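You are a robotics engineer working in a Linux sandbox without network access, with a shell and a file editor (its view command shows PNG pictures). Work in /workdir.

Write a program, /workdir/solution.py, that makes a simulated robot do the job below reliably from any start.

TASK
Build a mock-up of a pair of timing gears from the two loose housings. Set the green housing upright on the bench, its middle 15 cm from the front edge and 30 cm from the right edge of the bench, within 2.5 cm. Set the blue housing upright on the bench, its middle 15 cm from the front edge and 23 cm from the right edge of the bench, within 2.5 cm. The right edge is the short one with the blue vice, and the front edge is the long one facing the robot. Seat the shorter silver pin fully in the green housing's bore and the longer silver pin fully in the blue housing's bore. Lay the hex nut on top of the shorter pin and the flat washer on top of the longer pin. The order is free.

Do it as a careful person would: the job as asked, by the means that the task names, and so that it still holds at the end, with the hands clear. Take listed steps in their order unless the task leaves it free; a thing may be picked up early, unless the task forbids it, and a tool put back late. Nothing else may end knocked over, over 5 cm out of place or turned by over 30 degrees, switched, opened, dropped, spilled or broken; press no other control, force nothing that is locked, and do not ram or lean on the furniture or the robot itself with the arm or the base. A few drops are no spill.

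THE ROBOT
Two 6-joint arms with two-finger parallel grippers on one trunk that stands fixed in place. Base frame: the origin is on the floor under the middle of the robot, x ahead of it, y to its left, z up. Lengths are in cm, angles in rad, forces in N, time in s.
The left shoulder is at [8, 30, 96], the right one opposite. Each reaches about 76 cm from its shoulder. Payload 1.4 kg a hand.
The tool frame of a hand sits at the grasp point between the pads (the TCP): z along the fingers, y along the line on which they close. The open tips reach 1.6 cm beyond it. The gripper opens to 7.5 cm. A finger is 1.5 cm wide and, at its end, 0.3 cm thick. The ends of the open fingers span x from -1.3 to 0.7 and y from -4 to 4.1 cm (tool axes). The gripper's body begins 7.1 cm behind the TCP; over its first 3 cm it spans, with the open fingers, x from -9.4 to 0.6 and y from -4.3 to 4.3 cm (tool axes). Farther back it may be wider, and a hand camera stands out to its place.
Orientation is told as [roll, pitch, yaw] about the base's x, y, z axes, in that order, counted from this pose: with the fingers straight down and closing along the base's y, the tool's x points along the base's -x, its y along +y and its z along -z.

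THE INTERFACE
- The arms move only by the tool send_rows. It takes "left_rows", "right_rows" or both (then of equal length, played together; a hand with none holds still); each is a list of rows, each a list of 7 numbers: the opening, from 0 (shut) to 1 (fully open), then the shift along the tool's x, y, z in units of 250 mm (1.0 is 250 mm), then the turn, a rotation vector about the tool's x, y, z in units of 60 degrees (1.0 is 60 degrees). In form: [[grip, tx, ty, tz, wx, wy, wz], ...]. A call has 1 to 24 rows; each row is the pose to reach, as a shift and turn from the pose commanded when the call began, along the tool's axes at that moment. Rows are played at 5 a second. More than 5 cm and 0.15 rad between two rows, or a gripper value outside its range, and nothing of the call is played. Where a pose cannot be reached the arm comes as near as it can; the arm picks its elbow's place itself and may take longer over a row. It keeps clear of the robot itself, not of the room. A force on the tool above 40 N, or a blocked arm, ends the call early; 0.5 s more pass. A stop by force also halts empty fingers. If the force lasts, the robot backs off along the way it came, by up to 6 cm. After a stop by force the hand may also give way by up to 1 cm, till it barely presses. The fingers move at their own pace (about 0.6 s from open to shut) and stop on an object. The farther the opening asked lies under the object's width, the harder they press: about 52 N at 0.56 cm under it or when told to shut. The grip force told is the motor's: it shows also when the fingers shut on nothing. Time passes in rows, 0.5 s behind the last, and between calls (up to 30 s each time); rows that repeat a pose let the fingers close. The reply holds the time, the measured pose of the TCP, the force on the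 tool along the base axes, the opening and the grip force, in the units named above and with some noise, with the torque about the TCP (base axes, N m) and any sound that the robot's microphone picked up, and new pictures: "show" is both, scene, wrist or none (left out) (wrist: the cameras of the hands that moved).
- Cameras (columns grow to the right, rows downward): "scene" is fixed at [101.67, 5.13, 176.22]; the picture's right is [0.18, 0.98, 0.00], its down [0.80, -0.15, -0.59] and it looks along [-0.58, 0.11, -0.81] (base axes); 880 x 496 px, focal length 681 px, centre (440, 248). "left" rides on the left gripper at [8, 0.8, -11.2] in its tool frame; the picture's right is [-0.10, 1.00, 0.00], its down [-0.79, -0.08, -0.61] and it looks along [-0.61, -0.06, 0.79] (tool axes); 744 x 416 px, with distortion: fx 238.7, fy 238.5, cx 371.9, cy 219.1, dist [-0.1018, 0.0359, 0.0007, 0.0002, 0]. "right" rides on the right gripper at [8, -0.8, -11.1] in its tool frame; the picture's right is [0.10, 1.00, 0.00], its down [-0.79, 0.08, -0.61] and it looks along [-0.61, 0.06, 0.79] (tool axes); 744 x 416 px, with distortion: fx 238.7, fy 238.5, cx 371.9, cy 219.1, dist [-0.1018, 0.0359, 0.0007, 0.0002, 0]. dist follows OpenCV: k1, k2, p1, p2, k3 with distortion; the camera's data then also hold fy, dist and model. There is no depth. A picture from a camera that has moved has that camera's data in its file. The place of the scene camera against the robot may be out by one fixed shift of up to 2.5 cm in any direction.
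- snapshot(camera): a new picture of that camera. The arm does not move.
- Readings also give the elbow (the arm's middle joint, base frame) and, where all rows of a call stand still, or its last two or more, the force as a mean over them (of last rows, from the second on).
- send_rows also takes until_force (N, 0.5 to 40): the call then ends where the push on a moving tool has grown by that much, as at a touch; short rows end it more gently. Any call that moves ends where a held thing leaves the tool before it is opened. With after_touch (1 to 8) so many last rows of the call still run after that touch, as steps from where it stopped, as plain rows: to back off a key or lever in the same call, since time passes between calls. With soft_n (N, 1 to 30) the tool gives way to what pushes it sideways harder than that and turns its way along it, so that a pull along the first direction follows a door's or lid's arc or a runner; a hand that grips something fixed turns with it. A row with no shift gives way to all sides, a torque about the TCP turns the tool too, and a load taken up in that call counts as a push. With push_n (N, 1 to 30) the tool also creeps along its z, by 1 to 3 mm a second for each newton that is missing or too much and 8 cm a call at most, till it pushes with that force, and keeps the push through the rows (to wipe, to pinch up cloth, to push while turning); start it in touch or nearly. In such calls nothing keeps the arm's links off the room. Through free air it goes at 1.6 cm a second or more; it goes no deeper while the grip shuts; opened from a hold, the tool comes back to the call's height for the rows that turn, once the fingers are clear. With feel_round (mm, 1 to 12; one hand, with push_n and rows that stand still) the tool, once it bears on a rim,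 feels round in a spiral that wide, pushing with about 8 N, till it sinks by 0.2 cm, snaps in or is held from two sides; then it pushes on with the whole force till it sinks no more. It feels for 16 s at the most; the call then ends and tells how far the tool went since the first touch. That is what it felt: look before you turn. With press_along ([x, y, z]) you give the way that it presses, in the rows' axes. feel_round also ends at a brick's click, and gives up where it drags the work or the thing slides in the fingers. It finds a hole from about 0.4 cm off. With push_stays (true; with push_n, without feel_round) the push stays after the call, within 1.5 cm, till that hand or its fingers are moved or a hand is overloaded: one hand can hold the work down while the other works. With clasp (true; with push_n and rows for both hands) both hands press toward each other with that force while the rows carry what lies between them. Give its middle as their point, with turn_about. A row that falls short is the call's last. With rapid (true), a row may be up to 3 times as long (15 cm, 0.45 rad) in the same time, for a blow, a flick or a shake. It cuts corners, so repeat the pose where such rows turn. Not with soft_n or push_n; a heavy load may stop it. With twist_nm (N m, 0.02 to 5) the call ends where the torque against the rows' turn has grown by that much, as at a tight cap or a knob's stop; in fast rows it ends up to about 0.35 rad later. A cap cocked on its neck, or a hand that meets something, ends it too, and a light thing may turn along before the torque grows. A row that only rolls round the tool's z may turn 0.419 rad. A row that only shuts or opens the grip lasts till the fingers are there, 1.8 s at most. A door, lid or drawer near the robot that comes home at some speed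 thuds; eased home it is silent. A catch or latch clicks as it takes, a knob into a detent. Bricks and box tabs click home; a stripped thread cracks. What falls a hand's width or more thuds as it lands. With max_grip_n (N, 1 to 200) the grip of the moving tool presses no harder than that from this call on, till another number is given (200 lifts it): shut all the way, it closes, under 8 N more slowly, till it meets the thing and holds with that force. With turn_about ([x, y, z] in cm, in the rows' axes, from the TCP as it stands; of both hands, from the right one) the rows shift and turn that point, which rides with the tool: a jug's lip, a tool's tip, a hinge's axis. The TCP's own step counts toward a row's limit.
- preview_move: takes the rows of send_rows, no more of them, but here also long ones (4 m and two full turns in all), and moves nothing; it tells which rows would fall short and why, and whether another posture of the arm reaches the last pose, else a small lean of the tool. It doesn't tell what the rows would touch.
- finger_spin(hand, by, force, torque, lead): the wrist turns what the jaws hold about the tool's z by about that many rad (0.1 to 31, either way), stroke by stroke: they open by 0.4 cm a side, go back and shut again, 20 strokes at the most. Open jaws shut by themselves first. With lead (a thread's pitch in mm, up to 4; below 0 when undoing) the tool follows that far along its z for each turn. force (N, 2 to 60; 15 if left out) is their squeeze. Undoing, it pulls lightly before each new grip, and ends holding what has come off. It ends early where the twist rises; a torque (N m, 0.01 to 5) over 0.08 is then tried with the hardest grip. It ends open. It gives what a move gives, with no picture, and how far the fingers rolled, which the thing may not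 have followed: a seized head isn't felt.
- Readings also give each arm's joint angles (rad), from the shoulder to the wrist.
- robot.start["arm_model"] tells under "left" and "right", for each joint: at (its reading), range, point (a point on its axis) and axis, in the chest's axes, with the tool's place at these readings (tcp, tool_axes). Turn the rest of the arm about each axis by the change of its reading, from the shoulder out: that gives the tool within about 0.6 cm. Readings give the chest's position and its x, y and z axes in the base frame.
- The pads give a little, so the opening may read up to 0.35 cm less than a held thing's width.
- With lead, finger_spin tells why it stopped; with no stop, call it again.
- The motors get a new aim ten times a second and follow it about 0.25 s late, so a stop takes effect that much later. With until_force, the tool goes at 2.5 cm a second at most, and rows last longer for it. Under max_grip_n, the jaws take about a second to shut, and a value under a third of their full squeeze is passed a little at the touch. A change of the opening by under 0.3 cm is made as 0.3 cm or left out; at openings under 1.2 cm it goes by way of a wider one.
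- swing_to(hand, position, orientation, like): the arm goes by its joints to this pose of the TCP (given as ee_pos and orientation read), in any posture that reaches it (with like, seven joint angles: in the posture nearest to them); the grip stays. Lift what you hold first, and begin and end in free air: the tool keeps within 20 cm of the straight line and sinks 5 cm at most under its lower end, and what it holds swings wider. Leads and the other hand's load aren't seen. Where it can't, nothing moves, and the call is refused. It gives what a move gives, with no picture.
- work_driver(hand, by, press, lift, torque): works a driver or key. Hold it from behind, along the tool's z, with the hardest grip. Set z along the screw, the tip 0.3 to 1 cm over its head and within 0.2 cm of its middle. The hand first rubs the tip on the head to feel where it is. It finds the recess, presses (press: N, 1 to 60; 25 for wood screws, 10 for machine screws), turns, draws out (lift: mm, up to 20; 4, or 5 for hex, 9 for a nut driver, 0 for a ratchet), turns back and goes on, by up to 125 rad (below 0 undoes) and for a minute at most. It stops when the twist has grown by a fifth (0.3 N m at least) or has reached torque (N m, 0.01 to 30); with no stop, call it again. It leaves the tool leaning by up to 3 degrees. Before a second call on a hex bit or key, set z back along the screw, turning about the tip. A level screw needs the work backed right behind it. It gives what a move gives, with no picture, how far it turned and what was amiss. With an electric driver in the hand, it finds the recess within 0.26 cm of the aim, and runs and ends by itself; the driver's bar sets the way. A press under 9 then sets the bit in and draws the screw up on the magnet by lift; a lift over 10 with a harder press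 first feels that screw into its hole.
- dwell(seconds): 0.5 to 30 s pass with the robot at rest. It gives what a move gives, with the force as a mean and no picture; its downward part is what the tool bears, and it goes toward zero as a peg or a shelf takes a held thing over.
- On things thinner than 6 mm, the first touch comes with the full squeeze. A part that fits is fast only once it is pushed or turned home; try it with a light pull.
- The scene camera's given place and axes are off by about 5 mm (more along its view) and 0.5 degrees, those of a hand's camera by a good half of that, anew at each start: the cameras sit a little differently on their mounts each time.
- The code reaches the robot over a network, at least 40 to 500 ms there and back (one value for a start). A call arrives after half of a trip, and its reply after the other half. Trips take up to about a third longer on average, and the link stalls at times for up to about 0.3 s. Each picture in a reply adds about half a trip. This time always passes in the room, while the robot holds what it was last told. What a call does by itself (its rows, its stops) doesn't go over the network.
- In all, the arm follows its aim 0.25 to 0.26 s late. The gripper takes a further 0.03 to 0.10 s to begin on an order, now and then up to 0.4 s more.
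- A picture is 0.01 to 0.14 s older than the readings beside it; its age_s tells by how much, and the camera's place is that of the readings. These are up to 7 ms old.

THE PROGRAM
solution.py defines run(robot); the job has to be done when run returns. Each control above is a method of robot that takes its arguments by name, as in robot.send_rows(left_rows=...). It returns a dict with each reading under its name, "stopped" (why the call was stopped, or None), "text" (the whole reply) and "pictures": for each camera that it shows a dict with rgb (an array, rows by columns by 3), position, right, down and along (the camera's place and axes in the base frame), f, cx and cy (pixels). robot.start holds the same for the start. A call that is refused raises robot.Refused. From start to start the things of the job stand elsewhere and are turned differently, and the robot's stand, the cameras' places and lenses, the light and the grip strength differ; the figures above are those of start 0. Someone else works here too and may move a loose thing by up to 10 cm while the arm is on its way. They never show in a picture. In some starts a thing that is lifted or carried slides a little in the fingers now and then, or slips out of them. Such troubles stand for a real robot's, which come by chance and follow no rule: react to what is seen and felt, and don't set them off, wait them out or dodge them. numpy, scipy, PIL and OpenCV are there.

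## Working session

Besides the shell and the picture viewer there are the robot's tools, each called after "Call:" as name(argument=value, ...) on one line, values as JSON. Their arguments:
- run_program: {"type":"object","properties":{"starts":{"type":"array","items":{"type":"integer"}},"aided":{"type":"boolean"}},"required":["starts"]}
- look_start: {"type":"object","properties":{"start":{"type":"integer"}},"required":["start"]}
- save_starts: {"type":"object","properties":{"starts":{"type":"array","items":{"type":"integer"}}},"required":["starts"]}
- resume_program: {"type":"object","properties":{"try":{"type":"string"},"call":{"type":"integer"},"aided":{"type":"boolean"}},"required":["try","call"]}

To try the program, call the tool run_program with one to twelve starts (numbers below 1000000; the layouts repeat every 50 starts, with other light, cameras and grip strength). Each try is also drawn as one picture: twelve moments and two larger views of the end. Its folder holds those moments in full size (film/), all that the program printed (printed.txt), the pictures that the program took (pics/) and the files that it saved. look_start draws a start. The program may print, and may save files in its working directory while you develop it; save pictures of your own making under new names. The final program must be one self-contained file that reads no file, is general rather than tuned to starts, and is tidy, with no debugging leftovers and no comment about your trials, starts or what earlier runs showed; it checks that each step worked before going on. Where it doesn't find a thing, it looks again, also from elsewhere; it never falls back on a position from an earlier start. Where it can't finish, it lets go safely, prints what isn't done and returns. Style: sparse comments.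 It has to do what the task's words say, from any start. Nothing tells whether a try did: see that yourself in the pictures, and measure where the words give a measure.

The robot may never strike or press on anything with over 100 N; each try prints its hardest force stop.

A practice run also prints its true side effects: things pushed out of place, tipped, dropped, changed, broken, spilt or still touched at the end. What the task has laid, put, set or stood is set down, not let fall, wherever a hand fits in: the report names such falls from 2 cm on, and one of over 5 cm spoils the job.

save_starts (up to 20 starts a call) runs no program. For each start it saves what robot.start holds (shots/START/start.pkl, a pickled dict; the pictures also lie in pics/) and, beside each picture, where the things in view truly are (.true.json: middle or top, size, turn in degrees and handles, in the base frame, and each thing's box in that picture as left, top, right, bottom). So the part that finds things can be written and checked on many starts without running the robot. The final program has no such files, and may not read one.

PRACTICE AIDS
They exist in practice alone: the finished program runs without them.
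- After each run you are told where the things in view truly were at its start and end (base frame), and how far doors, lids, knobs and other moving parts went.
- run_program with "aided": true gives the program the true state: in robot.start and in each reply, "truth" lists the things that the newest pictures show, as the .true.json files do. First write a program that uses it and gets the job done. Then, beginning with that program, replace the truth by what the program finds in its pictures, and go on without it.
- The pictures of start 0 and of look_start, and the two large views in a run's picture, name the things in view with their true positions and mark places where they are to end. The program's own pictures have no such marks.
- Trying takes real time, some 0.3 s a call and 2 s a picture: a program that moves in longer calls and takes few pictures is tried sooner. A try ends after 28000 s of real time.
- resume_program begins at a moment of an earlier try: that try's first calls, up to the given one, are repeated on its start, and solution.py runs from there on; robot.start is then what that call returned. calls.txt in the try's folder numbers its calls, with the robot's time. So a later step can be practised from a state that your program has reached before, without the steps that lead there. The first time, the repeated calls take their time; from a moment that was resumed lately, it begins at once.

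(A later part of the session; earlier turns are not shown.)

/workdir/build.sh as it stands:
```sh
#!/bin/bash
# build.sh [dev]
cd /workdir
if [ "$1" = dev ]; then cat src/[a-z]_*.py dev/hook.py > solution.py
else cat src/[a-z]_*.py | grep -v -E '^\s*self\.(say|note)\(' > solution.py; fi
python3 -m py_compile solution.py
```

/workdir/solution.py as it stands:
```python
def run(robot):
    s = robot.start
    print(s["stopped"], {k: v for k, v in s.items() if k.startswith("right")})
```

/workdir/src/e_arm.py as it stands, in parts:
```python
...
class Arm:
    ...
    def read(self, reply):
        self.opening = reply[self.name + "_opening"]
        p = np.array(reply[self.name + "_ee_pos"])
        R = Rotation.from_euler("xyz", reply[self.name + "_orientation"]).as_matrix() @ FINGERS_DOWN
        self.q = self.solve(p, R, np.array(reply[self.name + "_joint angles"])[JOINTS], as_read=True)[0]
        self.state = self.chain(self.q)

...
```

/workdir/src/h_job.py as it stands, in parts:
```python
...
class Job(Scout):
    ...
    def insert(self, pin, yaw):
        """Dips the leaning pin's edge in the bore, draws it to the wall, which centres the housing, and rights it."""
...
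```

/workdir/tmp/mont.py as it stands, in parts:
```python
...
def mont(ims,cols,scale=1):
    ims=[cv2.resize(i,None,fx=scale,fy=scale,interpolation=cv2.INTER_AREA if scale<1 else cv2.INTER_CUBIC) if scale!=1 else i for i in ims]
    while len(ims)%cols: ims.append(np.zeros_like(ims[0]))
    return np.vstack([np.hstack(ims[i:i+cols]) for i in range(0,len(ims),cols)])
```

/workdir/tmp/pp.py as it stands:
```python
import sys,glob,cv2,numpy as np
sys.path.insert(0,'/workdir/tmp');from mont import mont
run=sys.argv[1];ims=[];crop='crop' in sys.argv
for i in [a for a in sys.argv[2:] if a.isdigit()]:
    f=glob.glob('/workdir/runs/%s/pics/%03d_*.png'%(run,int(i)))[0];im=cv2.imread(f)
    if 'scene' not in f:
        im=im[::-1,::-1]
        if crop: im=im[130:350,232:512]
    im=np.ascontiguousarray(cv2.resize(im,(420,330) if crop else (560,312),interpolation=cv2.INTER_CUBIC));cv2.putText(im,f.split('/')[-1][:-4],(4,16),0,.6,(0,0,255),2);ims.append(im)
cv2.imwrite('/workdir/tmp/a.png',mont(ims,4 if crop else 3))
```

Call:
resume_program(try="035_start168", call=47)

```text
start 168: the program ran to its end; ended at 101 s after 0 calls; force stops 1, the hardest at 40 N; side effects: chipped housing is still touched; picture: runs/044_start168/film.png
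truly, at the start (base frame, cm): spare bearing housing middle [48.5, 17.2, 83.0], turned 9.0 degrees; right bench top top [56.0, 24.0, 82.0], turned -90.0 degrees; chipped bearing housing middle [50.9, -21.5, 83.1], turned 123.0 degrees; short aluminium pin middle [63.0, 15.8, 84.4], turned -135.0 degrees; bore top [48.5, 17.2, 82.0], turned 29.0 degrees; aluminium pin middle [69.6, -29.5, 84.8], turned -27.0 degrees; bore top [50.9, -21.5, 82.0], turned 111.0 degrees; nut middle [55.9, 6.1, 82.4], turned 87.0 degrees; washer middle [47.9, -9.2, 82.1], turned 166.0 degrees; parts scale tare button middle [71.4, 15.5, 83.9], slid to -0.0 (shut 0.0, open 0.2); pad of batch cards middle [75.0, 40.0, 82.4], turned -93.0 degrees; parts scale middle [80.0, 21.0, 82.9], turned -90.0 degrees; sponge middle [74.0, 3.0, 83.6]
truly, at the end (base frame, cm): spare bearing housing middle [48.5, 17.2, 83.0], turned 9.0 degrees; right bench top top [56.0, 24.0, 82.0], turned -90.0 degrees; chipped bearing housing middle [51.0, -21.5, 83.1], turned 123.0 degrees; short aluminium pin middle [63.0, 15.8, 84.4], turned -135.0 degrees; bore top [48.5, 17.2, 82.0], turned 29.0 degrees; aluminium pin middle [69.6, -29.5, 84.8], turned -27.0 degrees; bore top [51.0, -21.5, 82.0], turned 111.0 degrees; nut middle [55.9, 6.1, 82.4], turned 87.0 degrees; washer middle [47.9, -9.2, 82.1], turned 166.0 degrees; vice jaw middle [80.0, -33.7, 88.4], slid to 0.0 (shut 0.0, open 8.0); sponge middle [74.0, 3.0, 83.6]; vice screw bar middle [80.0, -42.5, 86.6], turned to 0.0 degrees (shut 0.0, open 200.0); spray bottle middle [86.0, -11.0, 95.5], turned -70.0 degrees; spray bottle trigger middle [84.7, -7.6, 104.5], turned to -0.0 degrees (shut 0.0, open 20.0); parts scale tare button middle [71.4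, 15.5, 83.9], slid to -0.0 (shut 0.0, open 0.2); lab beaker middle [88.0, 3.0, 86.7], turned -90.0 degrees
truly, parts that move: parts scale tare button slides from 0 (shut) to 2 (open) mm: -0 at the start, -0 to -0 on the way, -0 at the end; vice jaw slides from 0 (shut) to 80 (open) mm: 0 at the start, 0 to 0 on the way, 0 at the end; vice screw bar turns from 0 (shut) to 200 (open) degrees: 0 at the start, 0 to 0 on the way, 0 at the end; spray bottle trigger turns from 0 (shut) to 20 (open) degrees: -0 at the start, -0 to -0 on the way, -0 at the end
stopped in row 1 (right hand): the force on the tool passed its limit at 40 N (the readings are from after the stop); the commanded pose is now the measured one {'right_ee_pos': [50.66, -21.63, 84.3], 'right_orientation': [0.017, -0.428, 0.19], 'right_contact_force': [1.1, 0.5, 0.1], 'right_mean force': [-2.79, -0.16, 1.58], 'right_torque': [0.03, 0.02, 0.02], 'right_opening': 3.6, 'right_grasp_force': 26.7, 'right_joint angles': [0.178, 0.576, 0.0, 1.649, 0.489, 1.548, -0.012], 'right_elbow': [22.12, -27.11, 118.08], "right joints allow a turn about the tool's z of": [2.094, -2.094]}
```

```bash
cd /workdir && cp tmp/solution_035.py solution.py && python3 tmp/pp.py 035_start166 096 104 130 135 140 156 179 191 195 202 205 207 crop
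```

```text
(no output)
```

View /workdir/tmp/a.png

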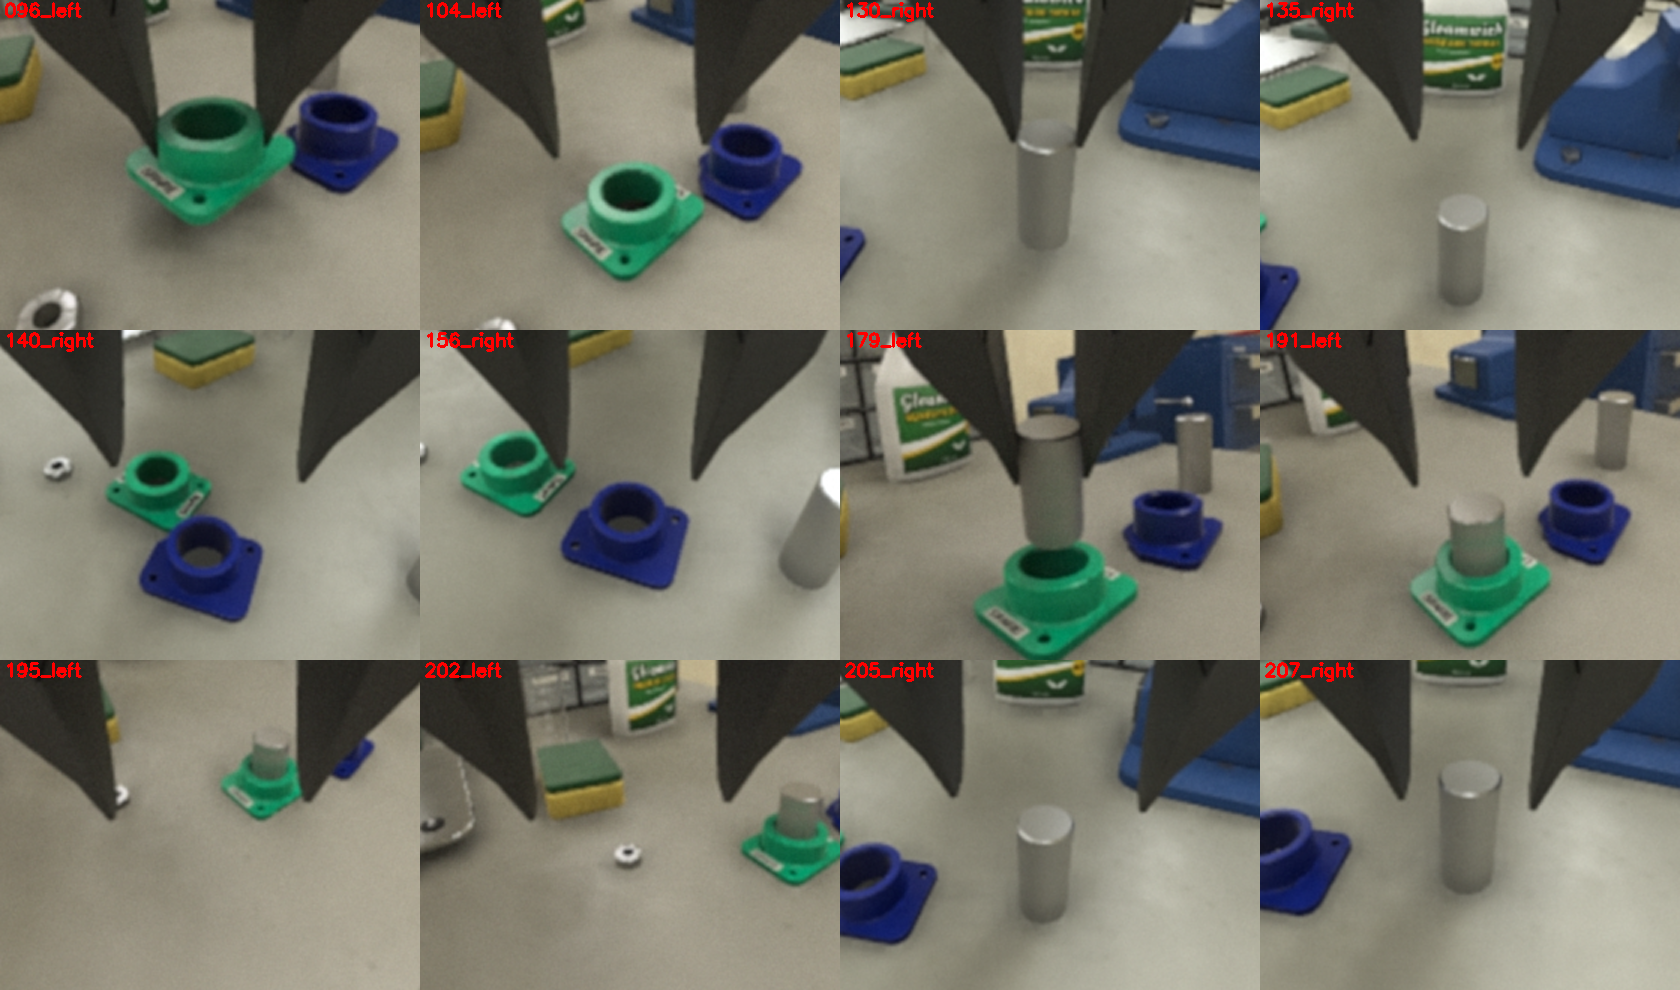

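```bash
cd /workdir && python3 tmp/pp.py 035_start166 110 112 120 124 crop && cp tmp/a.png tmp/b.png && python3 tmp/pp.py 035_start169 125 140 144 153 158 168 226 256 crop && python3 -c "
import cv2,numpy as np
cv2.imwrite('tmp/a.png',np.vstack([cv2.imread('tmp/b.png'),cv2.imread('tmp/a.png')]))"
```

```text
(no output)
```

View /workdir/tmp/a.png

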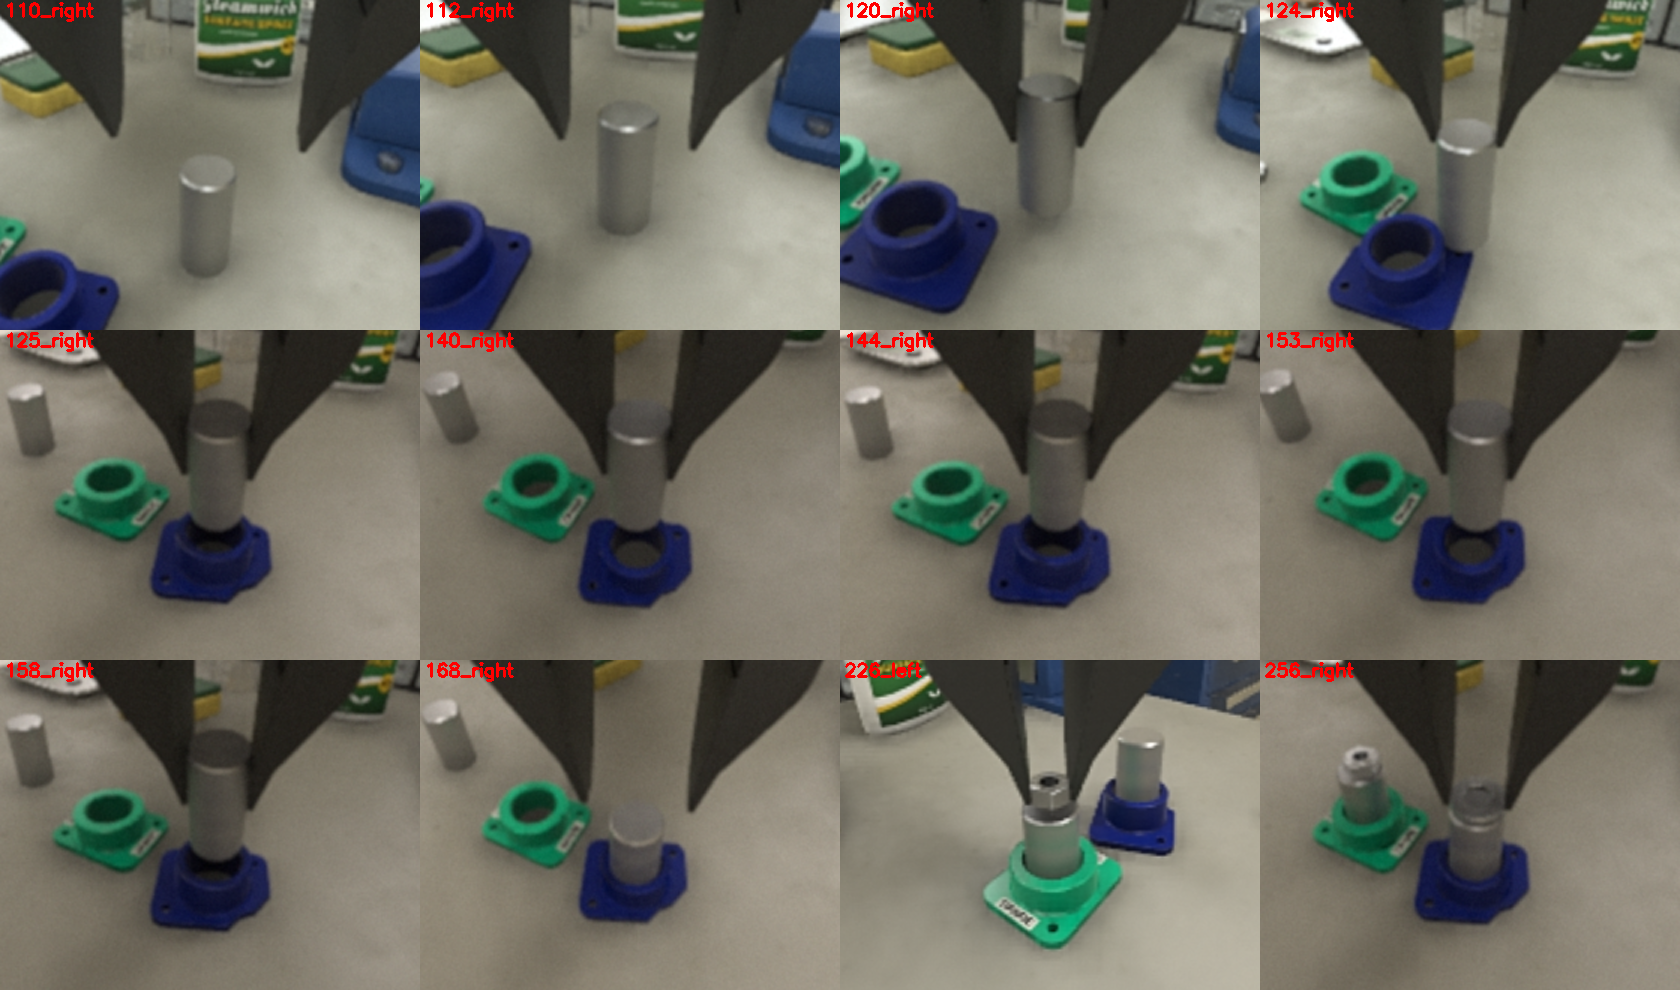

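```bash
cd /workdir && ./build.sh && md5sum solution.py tmp/solution_035.py
```

```text
b73e6121d918ae09201139e0d657fc6d  solution.py
b73e6121d918ae09201139e0d657fc6d  tmp/solution_035.py
```

Call:
run_program(starts=[177,178,179,180,181,182,183,184,185,186,187,188])

```text
start 177: the program ran to its end; ended at 349 s after 210 calls; force stops 0; side effects: none; picture: runs/045_start177/film.png
truly, at the start (base frame, cm): spare bearing housing middle [48.2, 8.4, 83.0], turned 167.0 degrees; right bench top top [51.0, 29.0, 82.0], turned -90.0 degrees; chipped bearing housing middle [45.7, -19.8, 83.1], turned -111.0 degrees; short aluminium pin middle [59.3, 13.5, 84.4], turned 143.0 degrees; bore top [48.2, 8.4, 82.0], turned -173.0 degrees; aluminium pin middle [63.3, -23.5, 84.8], turned -114.0 degrees; bore top [45.7, -19.8, 82.0], turned -123.0 degrees; nut middle [40.5, 1.8, 82.4], turned -84.0 degrees; washer middle [42.4, -12.9, 82.1], turned -53.0 degrees; parts scale tare button middle [66.4, 20.5, 83.9], slid to -0.0 (shut 0.0, open 0.2)
truly, at the end (base frame, cm): spare bearing housing middle [52.2, -0.9, 83.0], turned 161.0 degrees; right bench top top [51.0, 29.0, 82.0], turned -90.0 degrees; chipped bearing housing middle [52.1, -8.4, 83.1], turned -97.0 degrees; short aluminium pin middle [52.2, -0.9, 84.4], turned 127.0 degrees; bore top [52.2, -0.9, 82.0], turned -179.0 degrees; aluminium pin middle [52.2, -8.4, 84.8], turned -86.0 degrees; bore top [52.1, -8.4, 82.0], turned -109.0 degrees; nut middle [52.4, -0.8, 87.2], turned -88.0 degrees; washer middle [52.2, -8.4, 87.8], turned -50.0 degrees; parts scale tare button middle [66.4, 20.5, 83.9], slid to -0.0 (shut 0.0, open 0.2)
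truly, parts that move: parts scale tare button slides from 0 (shut) to 2 (open) mm: -0 at the start, -0 to -0 on the way, -0 at the end; vice jaw slides from 0 (shut) to 80 (open) mm: 0 at the start, 0 to 0 on the way, 0 at the end; vice screw bar turns from 0 (shut) to 200 (open) degrees: 0 at the start, 0 to 0 on the way, 0 at the end; spray bottle trigger turns from 0 (shut) to 20 (open) degrees: -0 at the start, -0 to -0 on the way, -0 at the end; third right small parts cabinet drawer slides from 0 (shut) to 125 (open) mm: 0 at the start, 0 to 0 on the way, 0 at the end; bottom right small parts cabinet drawer slides from 0 (shut) to 125 (open) mm: 0 at the start, 0 to 0 on the way, 0 at the end

start 178: the program ran to its end; ended at 431 s after 211 calls; force stops 0; side effects: none; picture: runs/045_start178/film.png
truly, at the start (base frame, cm): spare bearing housing middle [50.0, 31.7, 83.0], turned -160.0 degrees; right bench top top [56.0, 34.0, 82.0], turned -90.0 degrees; chipped bearing housing middle [52.0, -16.0, 83.1], turned -90.0 degrees; short aluminium pin middle [65.3, 26.1, 84.4], turned -15.0 degrees; bore top [50.0, 31.7, 82.0], turned -140.0 degrees; aluminium pin middle [62.4, -3.7, 84.8], turned -79.0 degrees; bore top [52.0, -16.0, 82.0], turned -102.0 degrees; nut middle [49.1, 15.1, 82.4], turned 1.0 degrees; washer middle [45.3, 1.8, 82.1], turned -87.0 degrees; vice screw bar middle [80.0, -32.5, 86.6], turned to 0.0 degrees (shut 0.0, open 200.0); vice jaw middle [80.0, -23.7, 88.4], slid to 0.0 (shut 0.0, open 8.0)
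truly, at the end (base frame, cm): spare bearing housing middle [57.1, 4.5, 83.0], turned 174.0 degrees; right bench top top [56.0, 34.0, 82.0], turned -90.0 degrees; chipped bearing housing middle [57.0, -3.0, 83.1], turned -79.0 degrees; short aluminium pin middle [57.1, 4.5, 84.4], turned -38.0 degrees; bore top [57.1, 4.5, 82.0], turned -166.0 degrees; aluminium pin middle [57.0, -3.0, 84.8], turned -76.0 degrees; bore top [57.0, -3.0, 82.0], turned -91.0 degrees; nut middle [57.1, 4.5, 87.2], turned -26.0 degrees; washer middle [57.2, -3.1, 87.8], turned -105.0 degrees
truly, parts that move: vice screw bar turns from 0 (shut) to 200 (open) degrees: 0 at the start, 0 to 0 on the way, 0 at the end; vice jaw slides from 0 (shut) to 80 (open) mm: 0 at the start, 0 to 0 on the way, 0 at the end; spray bottle trigger turns from 0 (shut) to 20 (open) degrees: -0 at the start, -0 to -0 on the way, -0 at the end; parts scale tare button slides from 0 (shut) to 2 (open) mm: -0 at the start, -0 to -0 on the way, -0 at the end

start 179: the program ran to its end; ended at 390 s after 223 calls; force stops 0; side effects: none; picture: runs/045_start179/film.png
truly, at the start (base frame, cm): spare bearing housing middle [48.9, 27.4, 83.0], turned -169.0 degrees; right bench top top [51.0, 34.0, 82.0], turned -90.0 degrees; chipped bearing housing middle [47.4, -8.0, 83.1], turned -116.0 degrees; short aluminium pin middle [58.0, 16.0, 84.4], turned -60.0 degrees; bore top [48.9, 27.4, 82.0], turned -149.0 degrees; aluminium pin middle [64.6, -21.7, 84.8], turned 81.0 degrees; bore top [47.4, -8.0, 82.0], turned -128.0 degrees; nut middle [41.9, 12.3, 82.4], turned -6.0 degrees; washer middle [41.7, -8.9, 82.1], turned -118.0 degrees; vice screw bar middle [75.0,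 -32.5, 86.6], turned to 0.0 degrees (shut 0.0, open 200.0); vice jaw middle [75.0, -23.7, 88.4], slid to 0.0 (shut 0.0, open 8.0)
truly, at the end (base frame, cm): spare bearing housing middle [52.2, 3.9, 83.0], turned 155.0 degrees; right bench top top [51.0, 34.0, 82.0], turned -90.0 degrees; chipped bearing housing middle [52.0, -3.3, 83.1], turned -115.0 degrees; short aluminium pin middle [52.3, 3.9, 84.4], turned -75.0 degrees; bore top [52.2, 3.9, 82.0], turned 175.0 degrees; aluminium pin middle [52.0, -3.3, 84.8], turned 110.0 degrees; bore top [52.0, -3.3, 82.0], turned -127.0 degrees; nut middle [52.1, 3.9, 87.2], turned -30.0 degrees; washer middle [52.2, -3.2, 87.8], turned -118.0 degrees; parts scale tare button middle [66.4, 25.5, 83.9], slid to -0.0 (shut 0.0, open 0.2)
truly, parts that move: vice screw bar turns from 0 (shut) to 200 (open) degrees: 0 at the start, 0 to 0 on the way, 0 at the end; vice jaw slides from 0 (shut) to 80 (open) mm: 0 at the start, 0 to 0 on the way, 0 at the end; parts scale tare button slides from 0 (shut) to 2 (open) mm: -0 at the start, -0 to -0 on the way, -0 at the end; spray bottle trigger turns from 0 (shut) to 20 (open) degrees: -0 at the start, -0 to -0 on the way, -0 at the end; third right small parts cabinet drawer slides from 0 (shut) to 125 (open) mm: 0 at the start, 0 to 0 on the way, 0 at the end; bottom right small parts cabinet drawer slides from 0 (shut) to 125 (open) mm: 0 at the start, 0 to 0 on the way, 0 at the end

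start 180: the program ran to its end; ended at 359 s after 208 calls; force stops 0; side effects: none; picture: runs/045_start180/film.png
truly, at the start (base frame, cm): spare bearing housing middle [52.1, 21.8, 83.0], turned 137.0 degrees; right bench top top [56.0, 29.0, 82.0], turned -90.0 degrees; chipped bearing housing middle [50.1, -16.8, 83.1], turned 7.0 degrees; short aluminium pin middle [66.1, 21.0, 84.4], turned 10.0 degrees; bore top [52.1, 21.8, 82.0], turned 157.0 degrees; aluminium pin middle [57.7, -17.6, 84.8], turned -70.0 degrees; bore top [50.1, -16.8, 82.0], turned -5.0 degrees; nut middle [47.0, -6.9, 82.4], turned 3.0 degrees; washer middle [44.2, -13.6, 82.1], turned -171.0 degrees; parts scale tare button middle [71.4, 20.5, 83.9], slid to -0.0 (shut 0.0, open 0.2); pad of batch cards middle [75.0, 45.0, 82.4], turned -93.0 degrees; parts scale middle [80.0, 26.0, 82.9], turned -90.0 degrees; sponge middle [74.0, 8.0, 83.6]
truly, at the end (base frame, cm): spare bearing housing middle [57.0, -1.1, 83.0], turned 116.0 degrees; right bench top top [56.0, 29.0, 82.0], turned -90.0 degrees; chipped bearing housing middle [57.0, -8.0, 83.1], turned 12.0 degrees; short aluminium pin middle [57.0, -1.1, 84.4], turned -22.0 degrees; bore top [57.0, -1.1, 82.0], turned 136.0 degrees; aluminium pin middle [57.0, -8.0, 84.8], turned -60.0 degrees; bore top [57.0, -8.0, 82.0], turned 0.0 degrees; nut middle [57.0, -1.0, 87.2], turned 30.0 degrees; washer middle [57.0, -8.0, 87.8], turned -171.0 degrees
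truly, parts that move: parts scale tare button slides from 0 (shut) to 2 (open) mm: -0 at the start, -0 to -0 on the way, -0 at the end; vice jaw slides from 0 (shut) to 80 (open) mm: 0 at the start, 0 to 0 on the way, 0 at the end; vice screw bar turns from 0 (shut) to 200 (open) degrees: 0 at the start, 0 to 0 on the way, 0 at the end; spray bottle trigger turns from 0 (shut) to 20 (open) degrees: -0 at the start, -0 to -0 on the way, -0 at the end

start 181: the program ran to its end; ended at 375 s after 221 calls; force stops 0; side effects: none; picture: runs/045_start181/film.png
truly, at the start (base frame, cm): spare bearing housing middle [48.6, 6.9, 83.0], turned -179.0 degrees; right bench top top [51.0, 24.0, 82.0], turned -90.0 degrees; chipped bearing housing middle [48.8, -31.5, 83.1], turned -172.0 degrees; short aluminium pin middle [59.5, 11.6, 84.4], turned -115.0 degrees; bore top [48.6, 6.9, 82.0], turned -159.0 degrees; aluminium pin middle [60.9, -8.5, 84.8], turned 87.0 degrees; bore top [48.8, -31.5, 82.0], turned 176.0 degrees; nut middle [46.9, -5.8, 82.4], turned 119.0 degrees; washer middle [42.7, -9.0, 82.1], turned -56.0 degrees; parts scale tare button middle [66.4, 15.5, 83.9], slid to -0.0 (shut 0.0, open 0.2)
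truly, at the end (base frame, cm): spare bearing housing middle [51.8, -6.2, 83.0], turned 167.0 degrees; right bench top top [51.0, 24.0, 82.0], turned -90.0 degrees; chipped bearing housing middle [51.8, -13.4, 83.1], turned -149.0 degrees; short aluminium pin middle [51.8, -6.2, 84.4], turned -134.0 degrees; bore top [51.8, -6.2, 82.0], turned -173.0 degrees; aluminium pin middle [51.8, -13.4, 84.8], turned 102.0 degrees; bore top [51.8, -13.4, 82.0], turned -161.0 degrees; nut middle [52.0, -6.0, 87.2], turned 148.0 degrees; washer middle [51.7, -13.6, 87.8], turned -84.0 degrees
truly, parts that move: parts scale tare button slides from 0 (shut) to 2 (open) mm: -0 at the start, -0 to -0 on the way, -0 at the end; vice jaw slides from 0 (shut) to 80 (open) mm: 0 at the start, 0 to 0 on the way, 0 at the end; vice screw bar turns from 0 (shut) to 200 (open) degrees: 0 at the start, 0 to 0 on the way, 0 at the end; spray bottle trigger turns from 0 (shut) to 20 (open) degrees: -0 at the start, -0 to -0 on the way, -0 at the end

start 182: the program ran to its end; ended at 329 s after 202 calls; force stops 0; side effects: none; picture: runs/045_start182/film.png
truly, at the start (base frame, cm): spare bearing housing middle [46.1, 13.5, 83.0], turned 5.0 degrees; right bench top top [51.0, 34.0, 82.0], turned -90.0 degrees; chipped bearing housing middle [43.4, -19.8, 83.1], turned -34.0 degrees; short aluminium pin middle [49.5, 28.9, 84.4], turned -41.0 degrees; bore top [46.1, 13.5, 82.0], turned 25.0 degrees; aluminium pin middle [54.2, -18.7, 84.8], turned 51.0 degrees; bore top [43.4, -19.8, 82.0], turned -46.0 degrees; nut middle [40.8, 3.8, 82.4], turned 15.0 degrees; washer middle [38.5, -0.1, 82.1], turned 76.0 degrees; parts scale tare button middle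 [66.4, 25.5, 83.9], slid to -0.0 (shut 0.0, open 0.2); sponge middle [69.0, 13.0, 83.6]
truly, at the end (base frame, cm): spare bearing housing middle [51.9, 4.2, 83.0], turned -2.0 degrees; right bench top top [51.0, 34.0, 82.0], turned -90.0 degrees; chipped bearing housing middle [51.9, -3.3, 83.1], turned -18.0 degrees; short aluminium pin middle [51.9, 4.2, 84.4], turned -68.0 degrees; bore top [51.9, 4.2, 82.0], turned 18.0 degrees; aluminium pin middle [51.9, -3.3, 84.8], turned 67.0 degrees; bore top [51.9, -3.3, 82.0], turned -30.0 degrees; nut middle [51.9, 4.2, 87.2], turned 31.0 degrees; washer middle [51.8, -3.5, 87.8], turned 64.0 degrees; parts scale tare button middle [66.4, 25.5, 83.9], slid to -0.0 (shut 0.0, open 0.2)
truly, parts that move: parts scale tare button slides from 0 (shut) to 2 (open) mm: -0 at the start, -0 to -0 on the way, -0 at the end; vice jaw slides from 0 (shut) to 80 (open) mm: 0 at the start, 0 to 0 on the way, 0 at the end; vice screw bar turns from 0 (shut) to 200 (open) degrees: 0 at the start, 0 to 0 on the way, 0 at the end; spray bottle trigger turns from 0 (shut) to 20 (open) degrees: -0 at the start, -0 to -0 on the way, -0 at the end

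start 183: the program ran to its end; ended at 386 s after 231 calls; force stops 0; side effects: none; picture: runs/045_start183/film.png
truly, at the start (base frame, cm): spare bearing housing middle [49.4, 6.5, 83.0], turned -39.0 degrees; right bench top top [51.0, 29.0, 82.0], turned -90.0 degrees; chipped bearing housing middle [47.0, -25.5, 83.1], turned 3.0 degrees; short aluminium pin middle [54.4, 24.7, 84.4], turned 80.0 degrees; bore top [49.4, 6.5, 82.0], turned -19.0 degrees; aluminium pin middle [52.3, -16.1, 84.8], turned 112.0 degrees; bore top [47.0, -25.5, 82.0], turned -9.0 degrees; nut middle [38.2, 0.3, 82.4], turned -134.0 degrees; washer middle [42.0, -6.6, 82.1], turned -88.0 degrees
truly, at the end (base frame, cm): spare bearing housing middle [52.3, -1.1, 83.0], turned -55.0 degrees; right bench top top [51.0, 29.0, 82.0], turned -90.0 degrees; chipped bearing housing middle [52.1, -8.5, 83.1], turned 20.0 degrees; short aluminium pin middle [52.3, -1.0, 84.4], turned 53.0 degrees; bore top [52.3, -1.1, 82.0], turned -35.0 degrees; aluminium pin middle [52.1, -8.5, 84.8], turned 121.0 degrees; bore top [52.1, -8.5, 82.0], turned 8.0 degrees; nut middle [52.2, -1.0, 87.2], turned -149.0 degrees; washer middle [51.9, -8.6, 87.8], turned -96.0 degrees; parts scale tare button middle [66.4, 20.5, 83.9], slid to -0.0 (shut 0.0, open 0.2)
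truly, parts that move: parts scale tare button slides from 0 (shut) to 2 (open) mm: -0 at the start, -0 to -0 on the way, -0 at the end; vice jaw slides from 0 (shut) to 80 (open) mm: 0 at the start, 0 to 0 on the way, 0 at the end; vice screw bar turns from 0 (shut) to 200 (open) degrees: 0 at the start, 0 to 0 on the way, 0 at the end; spray bottle trigger turns from 0 (shut) to 20 (open) degrees: -0 at the start, -0 to -0 on the way, -0 at the end

start 184: the program ran to its end; ended at 370 s after 216 calls; force stops 0; side effects: none; picture: runs/045_start184/film.png
truly, at the start (base frame, cm): spare bearing housing middle [46.3, 23.3, 83.0], turned -16.0 degrees; right bench top top [51.0, 29.0, 82.0], turned -90.0 degrees; chipped bearing housing middle [45.3, -11.7, 83.1], turned 98.0 degrees; short aluminium pin middle [54.3, 6.4, 84.4], turned 79.0 degrees; bore top [46.3, 23.3, 82.0], turned 4.0 degrees; aluminium pin middle [64.5, -22.9, 84.8], turned -62.0 degrees; bore top [45.3, -11.7, 82.0], turned 86.0 degrees; nut middle [41.5, 15.3, 82.4], turned -53.0 degrees; washer middle [41.8, -4.5, 82.1], turned 41.0 degrees; vice jaw middle [75.0, -28.7, 88.4], slid to 0.0 (shut 0.0, open 8.0); vice screw bar middle [75.0, -37.5, 86.6], turned to 0.0 degrees (shut 0.0, open 200.0)
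truly, at the end (base frame, cm): spare bearing housing middle [51.9, -1.1, 83.0], turned -19.0 degrees; right bench top top [51.0, 29.0, 82.0], turned -90.0 degrees; chipped bearing housing middle [52.2, -8.3, 83.1], turned 102.0 degrees; short aluminium pin middle [51.9, -1.1, 84.4], turned 71.0 degrees; bore top [51.9, -1.1, 82.0], turned 1.0 degrees; aluminium pin middle [52.2, -8.3, 84.8], turned -35.0 degrees; bore top [52.2, -8.3, 82.0], turned 90.0 degrees; nut middle [52.1, -1.3, 87.2], turned -34.0 degrees; washer middle [52.2, -8.5, 87.8], turned 31.0 degrees; parts scale tare button middle [66.4, 20.5, 83.9], slid to -0.0 (shut 0.0, open 0.2)
truly, parts that move: vice jaw slides from 0 (shut) to 80 (open) mm: 0 at the start, 0 to 0 on the way, 0 at the end; vice screw bar turns from 0 (shut) to 200 (open) degrees: 0 at the start, 0 to 0 on the way, 0 at the end; parts scale tare button slides from 0 (shut) to 2 (open) mm: -0 at the start, -0 to -0 on the way, -0 at the end; spray bottle trigger turns from 0 (shut) to 20 (open) degrees: -0 at the start, -0 to -0 on the way, -0 at the end; third right small parts cabinet drawer slides from 0 (shut) to 125 (open) mm: 0 at the start, 0 to 0 on the way, 0 at the end; bottom right small parts cabinet drawer slides from 0 (shut) to 125 (open) mm: 0 at the start, 0 to 0 on the way, 0 at the end

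start 185: the program ran to its end; ended at 337 s after 194 calls; force stops 0; side effects: none; picture: runs/045_start185/film.png
truly, at the start (base frame, cm): spare bearing housing middle [51.2, 19.8, 83.0], turned 8.0 degrees; right bench top top [51.0, 34.0, 82.0], turned -90.0 degrees; chipped bearing housing middle [49.1, -12.7, 83.1], turned -108.0 degrees; short aluminium pin middle [57.2, 25.9, 84.4], turned 24.0 degrees; bore top [51.2, 19.8, 82.0], turned 28.0 degrees; aluminium pin middle [63.3, 1.8, 84.8], turned 177.0 degrees; bore top [49.1, -12.7, 82.0], turned -120.0 degrees; nut middle [45.7, -2.5, 82.4], turned -97.0 degrees; washer middle [42.0, -7.5, 82.1], turned -16.0 degrees; vice screw bar middle [75.0, -32.5, 86.6], turned to 0.0 degrees (shut 0.0, open 200.0); vice jaw middle [75.0, -23.7, 88.4], slid to 0.0 (shut 0.0, open 8.0)
truly, at the end (base frame, cm): spare bearing housing middle [52.0, 4.1, 83.0], turned -8.0 degrees; right bench top top [51.0, 34.0, 82.0], turned -90.0 degrees; chipped bearing housing middle [51.6, -3.2, 83.1], turned -99.0 degrees; short aluminium pin middle [52.0, 4.1, 84.4], turned -1.0 degrees; bore top [52.0, 4.1, 82.0], turned 12.0 degrees; aluminium pin middle [51.7, -3.2, 84.8], turned 158.0 degrees; bore top [51.6, -3.2, 82.0], turned -111.0 degrees; nut middle [51.9, 4.2, 87.2], turned -89.0 degrees; washer middle [51.8, -3.3, 87.8], turned -15.0 degrees; parts scale tare button middle [66.4, 25.5, 83.9], slid to -0.0 (shut 0.0, open 0.2)
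truly, parts that move: vice screw bar turns from 0 (shut) to 200 (open) degrees: 0 at the start, 0 to 0 on the way, 0 at the end; vice jaw slides from 0 (shut) to 80 (open) mm: 0 at the start, 0 to 0 on the way, 0 at the end; parts scale tare button slides from 0 (shut) to 2 (open) mm: -0 at the start, -0 to -0 on the way, -0 at the end; spray bottle trigger turns from 0 (shut) to 20 (open) degrees: -0 at the start, -0 to -0 on the way, -0 at the end

start 186: the program ran to its end; ended at 330 s after 203 calls; force stops 0; side effects: none; picture: runs/045_start186/film.png
truly, at the start (base frame, cm): spare bearing housing middle [44.4, 30.5, 83.0], turned -135.0 degrees; right bench top top [46.0, 34.0, 82.0], turned -90.0 degrees; chipped bearing housing middle [44.3, -15.2, 83.1], turned 5.0 degrees; short aluminium pin middle [55.0, 28.1, 84.4], turned 129.0 degrees; bore top [44.4, 30.5, 82.0], turned -115.0 degrees; aluminium pin middle [55.5, -10.3, 84.8], turned -174.0 degrees; bore top [44.3, -15.2, 82.0], turned -7.0 degrees; nut middle [51.2, 10.1, 82.4], turned -58.0 degrees; washer middle [35.7, -2.7, 82.1], turned -125.0 degrees; vice screw bar middle [70.0, -32.5, 86.6], turned to 0.0 degrees (shut 0.0, open 200.0); vice jaw middle [70.0, -23.7, 88.4], slid to 0.0 (shut 0.0, open 8.0)
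truly, at the end (base frame, cm): spare bearing housing middle [46.9, 4.0, 83.0], turned -168.0 degrees; right bench top top [46.0, 34.0, 82.0], turned -90.0 degrees; chipped bearing housing middle [46.8, -3.6, 83.1], turned 17.0 degrees; short aluminium pin middle [46.9, 4.0, 84.4], turned 99.0 degrees; bore top [46.9, 4.0, 82.0], turned -148.0 degrees; aluminium pin middle [46.8, -3.6, 84.8], turned -142.0 degrees; bore top [46.8, -3.6, 82.0], turned 5.0 degrees; nut middle [46.8, 4.1, 87.2], turned -68.0 degrees; washer middle [46.8, -3.6, 87.8], turned -133.0 degrees; parts scale tare button middle [61.4, 25.5, 83.9], slid to -0.0 (shut 0.0, open 0.2)
truly, parts that move: vice screw bar turns from 0 (shut) to 200 (open) degrees: 0 at the start, 0 to 0 on the way, 0 at the end; vice jaw slides from 0 (shut) to 80 (open) mm: 0 at the start, 0 to 0 on the way, 0 at the end; parts scale tare button slides from 0 (shut) to 2 (open) mm: -0 at the start, -0 to -0 on the way, -0 at the end; spray bottle trigger turns from 0 (shut) to 20 (open) degrees: -0 at the start, -0 to -0 on the way, -0 at the end

start 187: the program ran to its end; ended at 326 s after 208 calls; force stops 0; side effects: none; picture: runs/045_start187/film.png
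truly, at the start (base frame, cm): spare bearing housing middle [43.0, 18.1, 83.0], turned 19.0 degrees; right bench top top [46.0, 24.0, 82.0], turned -90.0 degrees; chipped bearing housing middle [40.4, -28.5, 83.1], turned -79.0 degrees; short aluminium pin middle [47.6, 2.2, 84.4], turned 37.0 degrees; bore top [43.0, 18.1, 82.0], turned 39.0 degrees; aluminium pin middle [57.7, -32.0, 84.8], turned 160.0 degrees; bore top [40.4, -28.5, 82.0], turned -91.0 degrees; nut middle [36.9, 8.2, 82.4], turned -29.0 degrees; washer middle [39.0, -12.1, 82.1], turned -105.0 degrees; parts scale tare button middle [61.4, 15.5, 83.9], slid to -0.0 (shut 0.0, open 0.2); pad of batch cards middle [65.0, 40.0, 82.4], turned -93.0 degrees
truly, at the end (base frame, cm): spare bearing housing middle [46.9, -5.9, 83.0], turned -4.0 degrees; right bench top top [46.0, 24.0, 82.0], turned -90.0 degrees; chipped bearing housing middle [47.2, -12.9, 83.1], turned -60.0 degrees; short aluminium pin middle [47.0, -5.8, 84.4], turned 29.0 degrees; bore top [46.9, -5.9, 82.0], turned 16.0 degrees; aluminium pin middle [47.3, -12.8, 84.8], turned -175.0 degrees; bore top [47.2, -12.9, 82.0], turned -72.0 degrees; nut middle [46.8, -5.9, 87.2], turned -29.0 degrees; washer middle [47.2, -12.9, 87.8], turned -111.0 degrees; parts scale tare button middle [61.4, 15.5, 83.9], slid to -0.0 (shut 0.0, open 0.2); pad of batch cards middle [65.0, 40.0, 82.4], turned -93.0 degrees; vice jaw middle [70.0, -33.7, 88.4], slid to 0.0 (shut 0.0, open 8.0)
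truly, parts that move: parts scale tare button slides from 0 (shut) to 2 (open) mm: -0 at the start, -0 to -0 on the way, -0 at the end; vice jaw slides from 0 (shut) to 80 (open) mm: 0 at the start, 0 to 0 on the way, 0 at the end; vice screw bar turns from 0 (shut) to 200 (open) degrees: 0 at the start, 0 to 0 on the way, 0 at the end; spray bottle trigger turns from 0 (shut) to 20 (open) degrees: -0 at the start, -0 to -0 on the way, -0 at the end

start 188: the program ran to its end; ended at 350 s after 216 calls; force stops 0; side effects: none; picture: runs/045_start188/film.png
truly, at the start (base frame, cm): spare bearing housing middle [45.7, 21.0, 83.0], turned 95.0 degrees; right bench top top [51.0, 29.0, 82.0], turned -90.0 degrees; chipped bearing housing middle [47.0, -21.0, 83.1], turned -90.0 degrees; short aluminium pin middle [51.6, 8.9, 84.4], turned -143.0 degrees; bore top [45.7, 21.0, 82.0], turned 115.0 degrees; aluminium pin middle [55.7, -25.6, 84.8], turned -69.0 degrees; bore top [47.0, -21.0, 82.0], turned -102.0 degrees; nut middle [46.8, -6.3, 82.4], turned -147.0 degrees; washer middle [40.0, 1.4, 82.1], turned 180.0 degrees; parts scale tare button middle [66.4, 20.5, 83.9], slid to -0.0 (shut 0.0, open 0.2)
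truly, at the end (base frame, cm): spare bearing housing middle [51.9, -0.8, 83.0], turned 74.0 degrees; right bench top top [51.0, 29.0, 82.0], turned -90.0 degrees; chipped bearing housing middle [51.8, -8.4, 83.1], turned -78.0 degrees; short aluminium pin middle [51.9, -0.8, 84.4], turned -151.0 degrees; bore top [51.9, -0.8, 82.0], turned 94.0 degrees; aluminium pin middle [51.8, -8.4, 84.8], turned -48.0 degrees; bore top [51.8, -8.4, 82.0], turned -90.0 degrees; nut middle [51.8, -0.7, 87.2], turned -155.0 degrees; washer middle [51.9, -8.6, 87.8], turned 160.0 degrees; parts scale tare button middle [66.4, 20.5, 83.9], slid to -0.0 (shut 0.0, open 0.2)
truly, parts that move: parts scale tare button slides from 0 (shut) to 2 (open) mm: -0 at the start, -0 to -0 on the way, -0 at the end; vice jaw slides from 0 (shut) to 80 (open) mm: 0 at the start, 0 to 0 on the way, 0 at the end; vice screw bar turns from 0 (shut) to 200 (open) degrees: 0 at the start, 0 to 0 on the way, 0 at the end; spray bottle trigger turns from 0 (shut) to 20 (open) degrees: -0 at the start, -0 to -0 on the way, -0 at the end
```

```bash
cd /workdir; python3 - <<'E'
import glob,re
for d in sorted(glob.glob('/workdir/runs/035_*')+glob.glob('/workdir/runs/045_*')):
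    s=''.join({'s':'|','l':'l','r':'r'}[f.split('_')[-1][0]] for f in sorted(glob.glob(d+'/pics/*.png'))[3:])
    print(d[-3:],s,repr(open(d+'/printed.txt').read()))
E
```

```text
165 |r|l|rr||rr|l|l|rrrrrr|rrrr|rrrrrrr|lllllll|rrrrr|rrrrrr||rr ''
166 |r|l|rr||r|rrrr|l|l|rrrrrr|lllll|rrrrrrr|rrrr|lllllll|llllrrrrrrr|lllll|rrrrrr||rr ''
167 |r|l|rr||l|r|l||l|rrrrrr|llllll|rrrrrrr|lllllll|rrrrr|rrrrrr||rr ''
168 |r|l|rr||r|||rl|l|rrrrrr|llll|rrrrrrr|llllllllll|rrrrr|rrrrrr||rr ''
169 |r|l|rr||r|l|l|rrrrrr|lllll|rrrrrrrrrrrrr|lllllll|lllll|rrrrrr||rr ''
170 |r|l|rr||l|r|l|||rr|lrrrrr|llll|rrrrrrr|lllllll|lllll|rrrrrr||rl ''
171 |r|l|rr||l|l|r|lrrrrr|llll|lllllll|lllllll|lllll|rrrrrr||rl ''
172 |r|l|rr||l|r|l|r|rrrrrrrrr|llll|rrrrrrr|lllllll|rrrrr|rrrrrr||rr ''
173 |r|l|rr||r|l|l|rrrrrr|lllll|rrrrrrr|llllllllll|rrrrr|rrrrrr||rr ''
174 |r|l|rr||r|l|l|rrrrrrrrr|llll|rrrrrrr|lllllll|rrrrrr|rrrrrr||rr ''
175 |r|l|rr||rr|l|l|rrrrrr|rrrrr|rrrrrrr|lllllll|rrrrr|rrrrrr||rr ''
176 |r|l|rr||r|l|l|rrrrrr|llllll|rrrrrrr|lllllll|rrrrr|rrrrrrr||rr ''
177 |r|l|rr||r|l|l|rrrrrrrrrr|llll|rrrrrrr|lllllll|rrrrr|rrrrrr||rr ''
178 |r|l|rr||r|l|l|lrrrrr|lllll|rrrrrrr|lllllll|lllllllll|rrrrrr||rl ''
179 |r|l|rr||l||rrr|l|l|rrrrrr|rllll|rrrrrrrr|lllllll|lllll|rrrrrr||rl ''
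180 |r|l|rr||r|l|r|rrrrrr|llll|rrrrrrr|lllllll|rrrrr|rrrrrr||rr ''
181 |r|l|rr||l|r|l|r|rrrrrr|rrrrr|rrrrrrr|lllllll|rrrrr|rrrlrrrrrr||rr ''
182 |r|l|rr||r|l|l|rrrrrrr|llll|rrrrrrr|lllllll|lllll|rrrrrr||rl ''
183 |r|l|rr||l|r|l|||rl|rrrrrrrrrrrr|llll|rrrrrrrrrr|lllllll|rrrrr|rrrrrr||rr ''
184 |r|l|rr||r|l|l|rrrrrrrrr|lllll|rrrrrrr|lllllll|lllll|rrrrrr||rr ''
185 |r|l|rr||l|l|r|rrrrrr|llll|lllllll|lllllll|lllll|rrrrrr||rl ''
186 |r|l|rr||r|l|l|rrrrrr|lllll|rrrrrrr|lllllll|lllll|rrrrrr||rl ''
187 |r|l|rr||r|l|l|||rrrrrrr|lllll|rrrrrrr|rrrrrrr|rrrrr|rrrrrr||rr ''
188 |r|l|rr||r|l|r|lrrrrrrr|llll|rrrrrrr|lllllll|lllll|rrrrrr||rr ''
```

View /workdir/runs/045_start183/film.png

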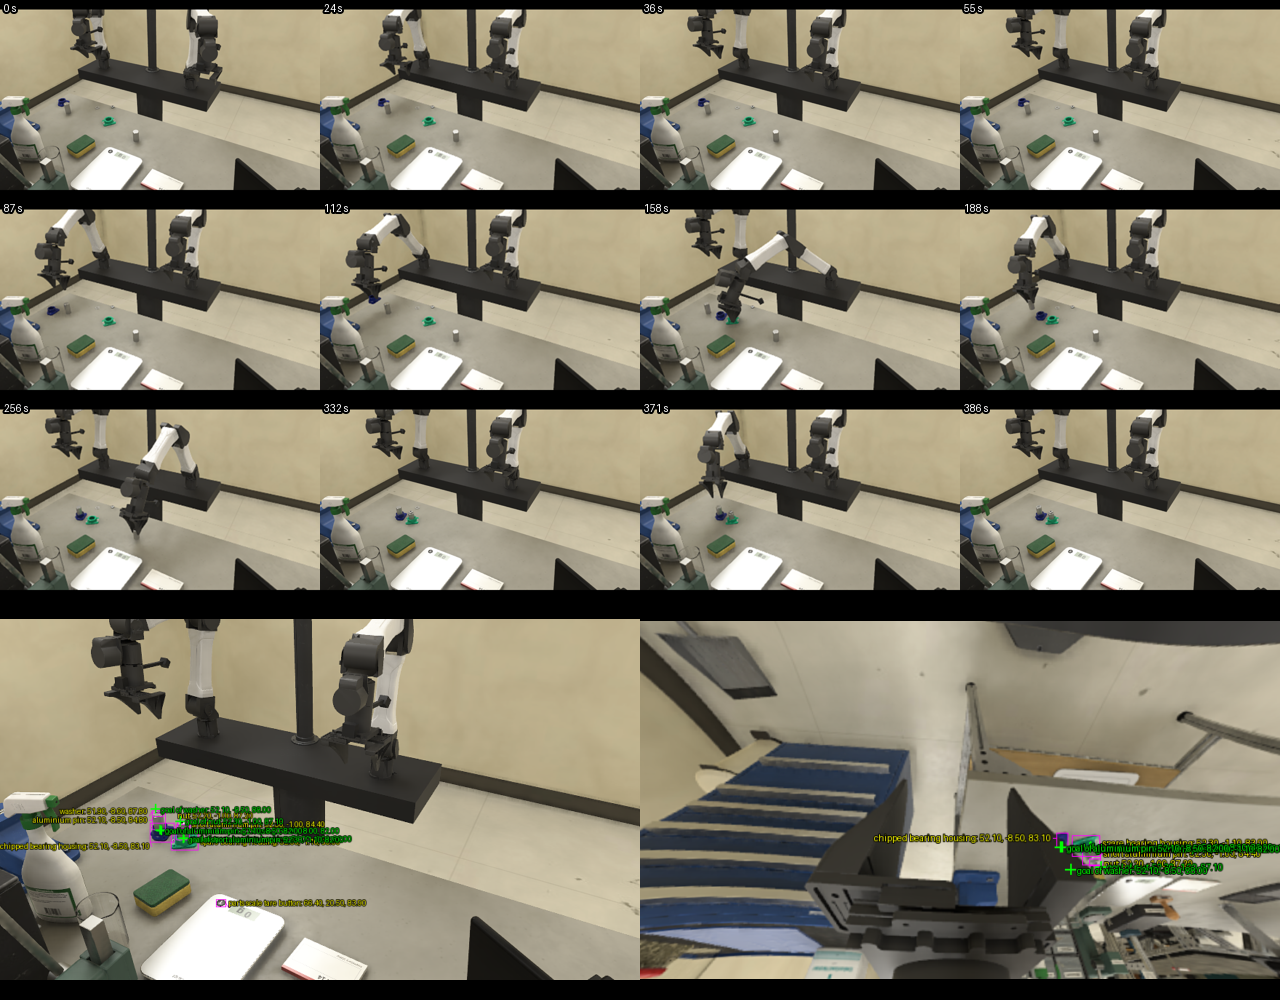

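```bash
cd /workdir && python3 - <<'E'
import glob,cv2,sys,numpy as np
sys.path.insert(0,'/workdir/tmp');from mont import mont
ims=[]
for run,phase,picks in(('035_start173',-5,(0,3,5,6,8,9)),('045_start183',-6,(0,3,5,6,8,9)),('045_start178',-4,(0,1,2,3,5,8)),('045_start181',-3,(0,1,2,3,4,6))):
    groups=[[]]
    for f in sorted(glob.glob(f'/workdir/runs/{run}/pics/*.png'))[3:]:
        groups.append([]) if 'scene' in f else groups[-1].append(f)
    g=groups[phase]
    for k in picks:
        im=np.ascontiguousarray(cv2.imread(g[k])[::-1,::-1][110:350,232:512]);cv2.putText(im,run[-3:]+' '+g[k].split('/')[-1][:5],(4,16),0,.55,(0,0,255),2);ims.append(im)
cv2.imwrite('/workdir/tmp/a.png',mont(ims,6))
E
md5sum solution.py
```

```text
b73e6121d918ae09201139e0d657fc6d  solution.py
```

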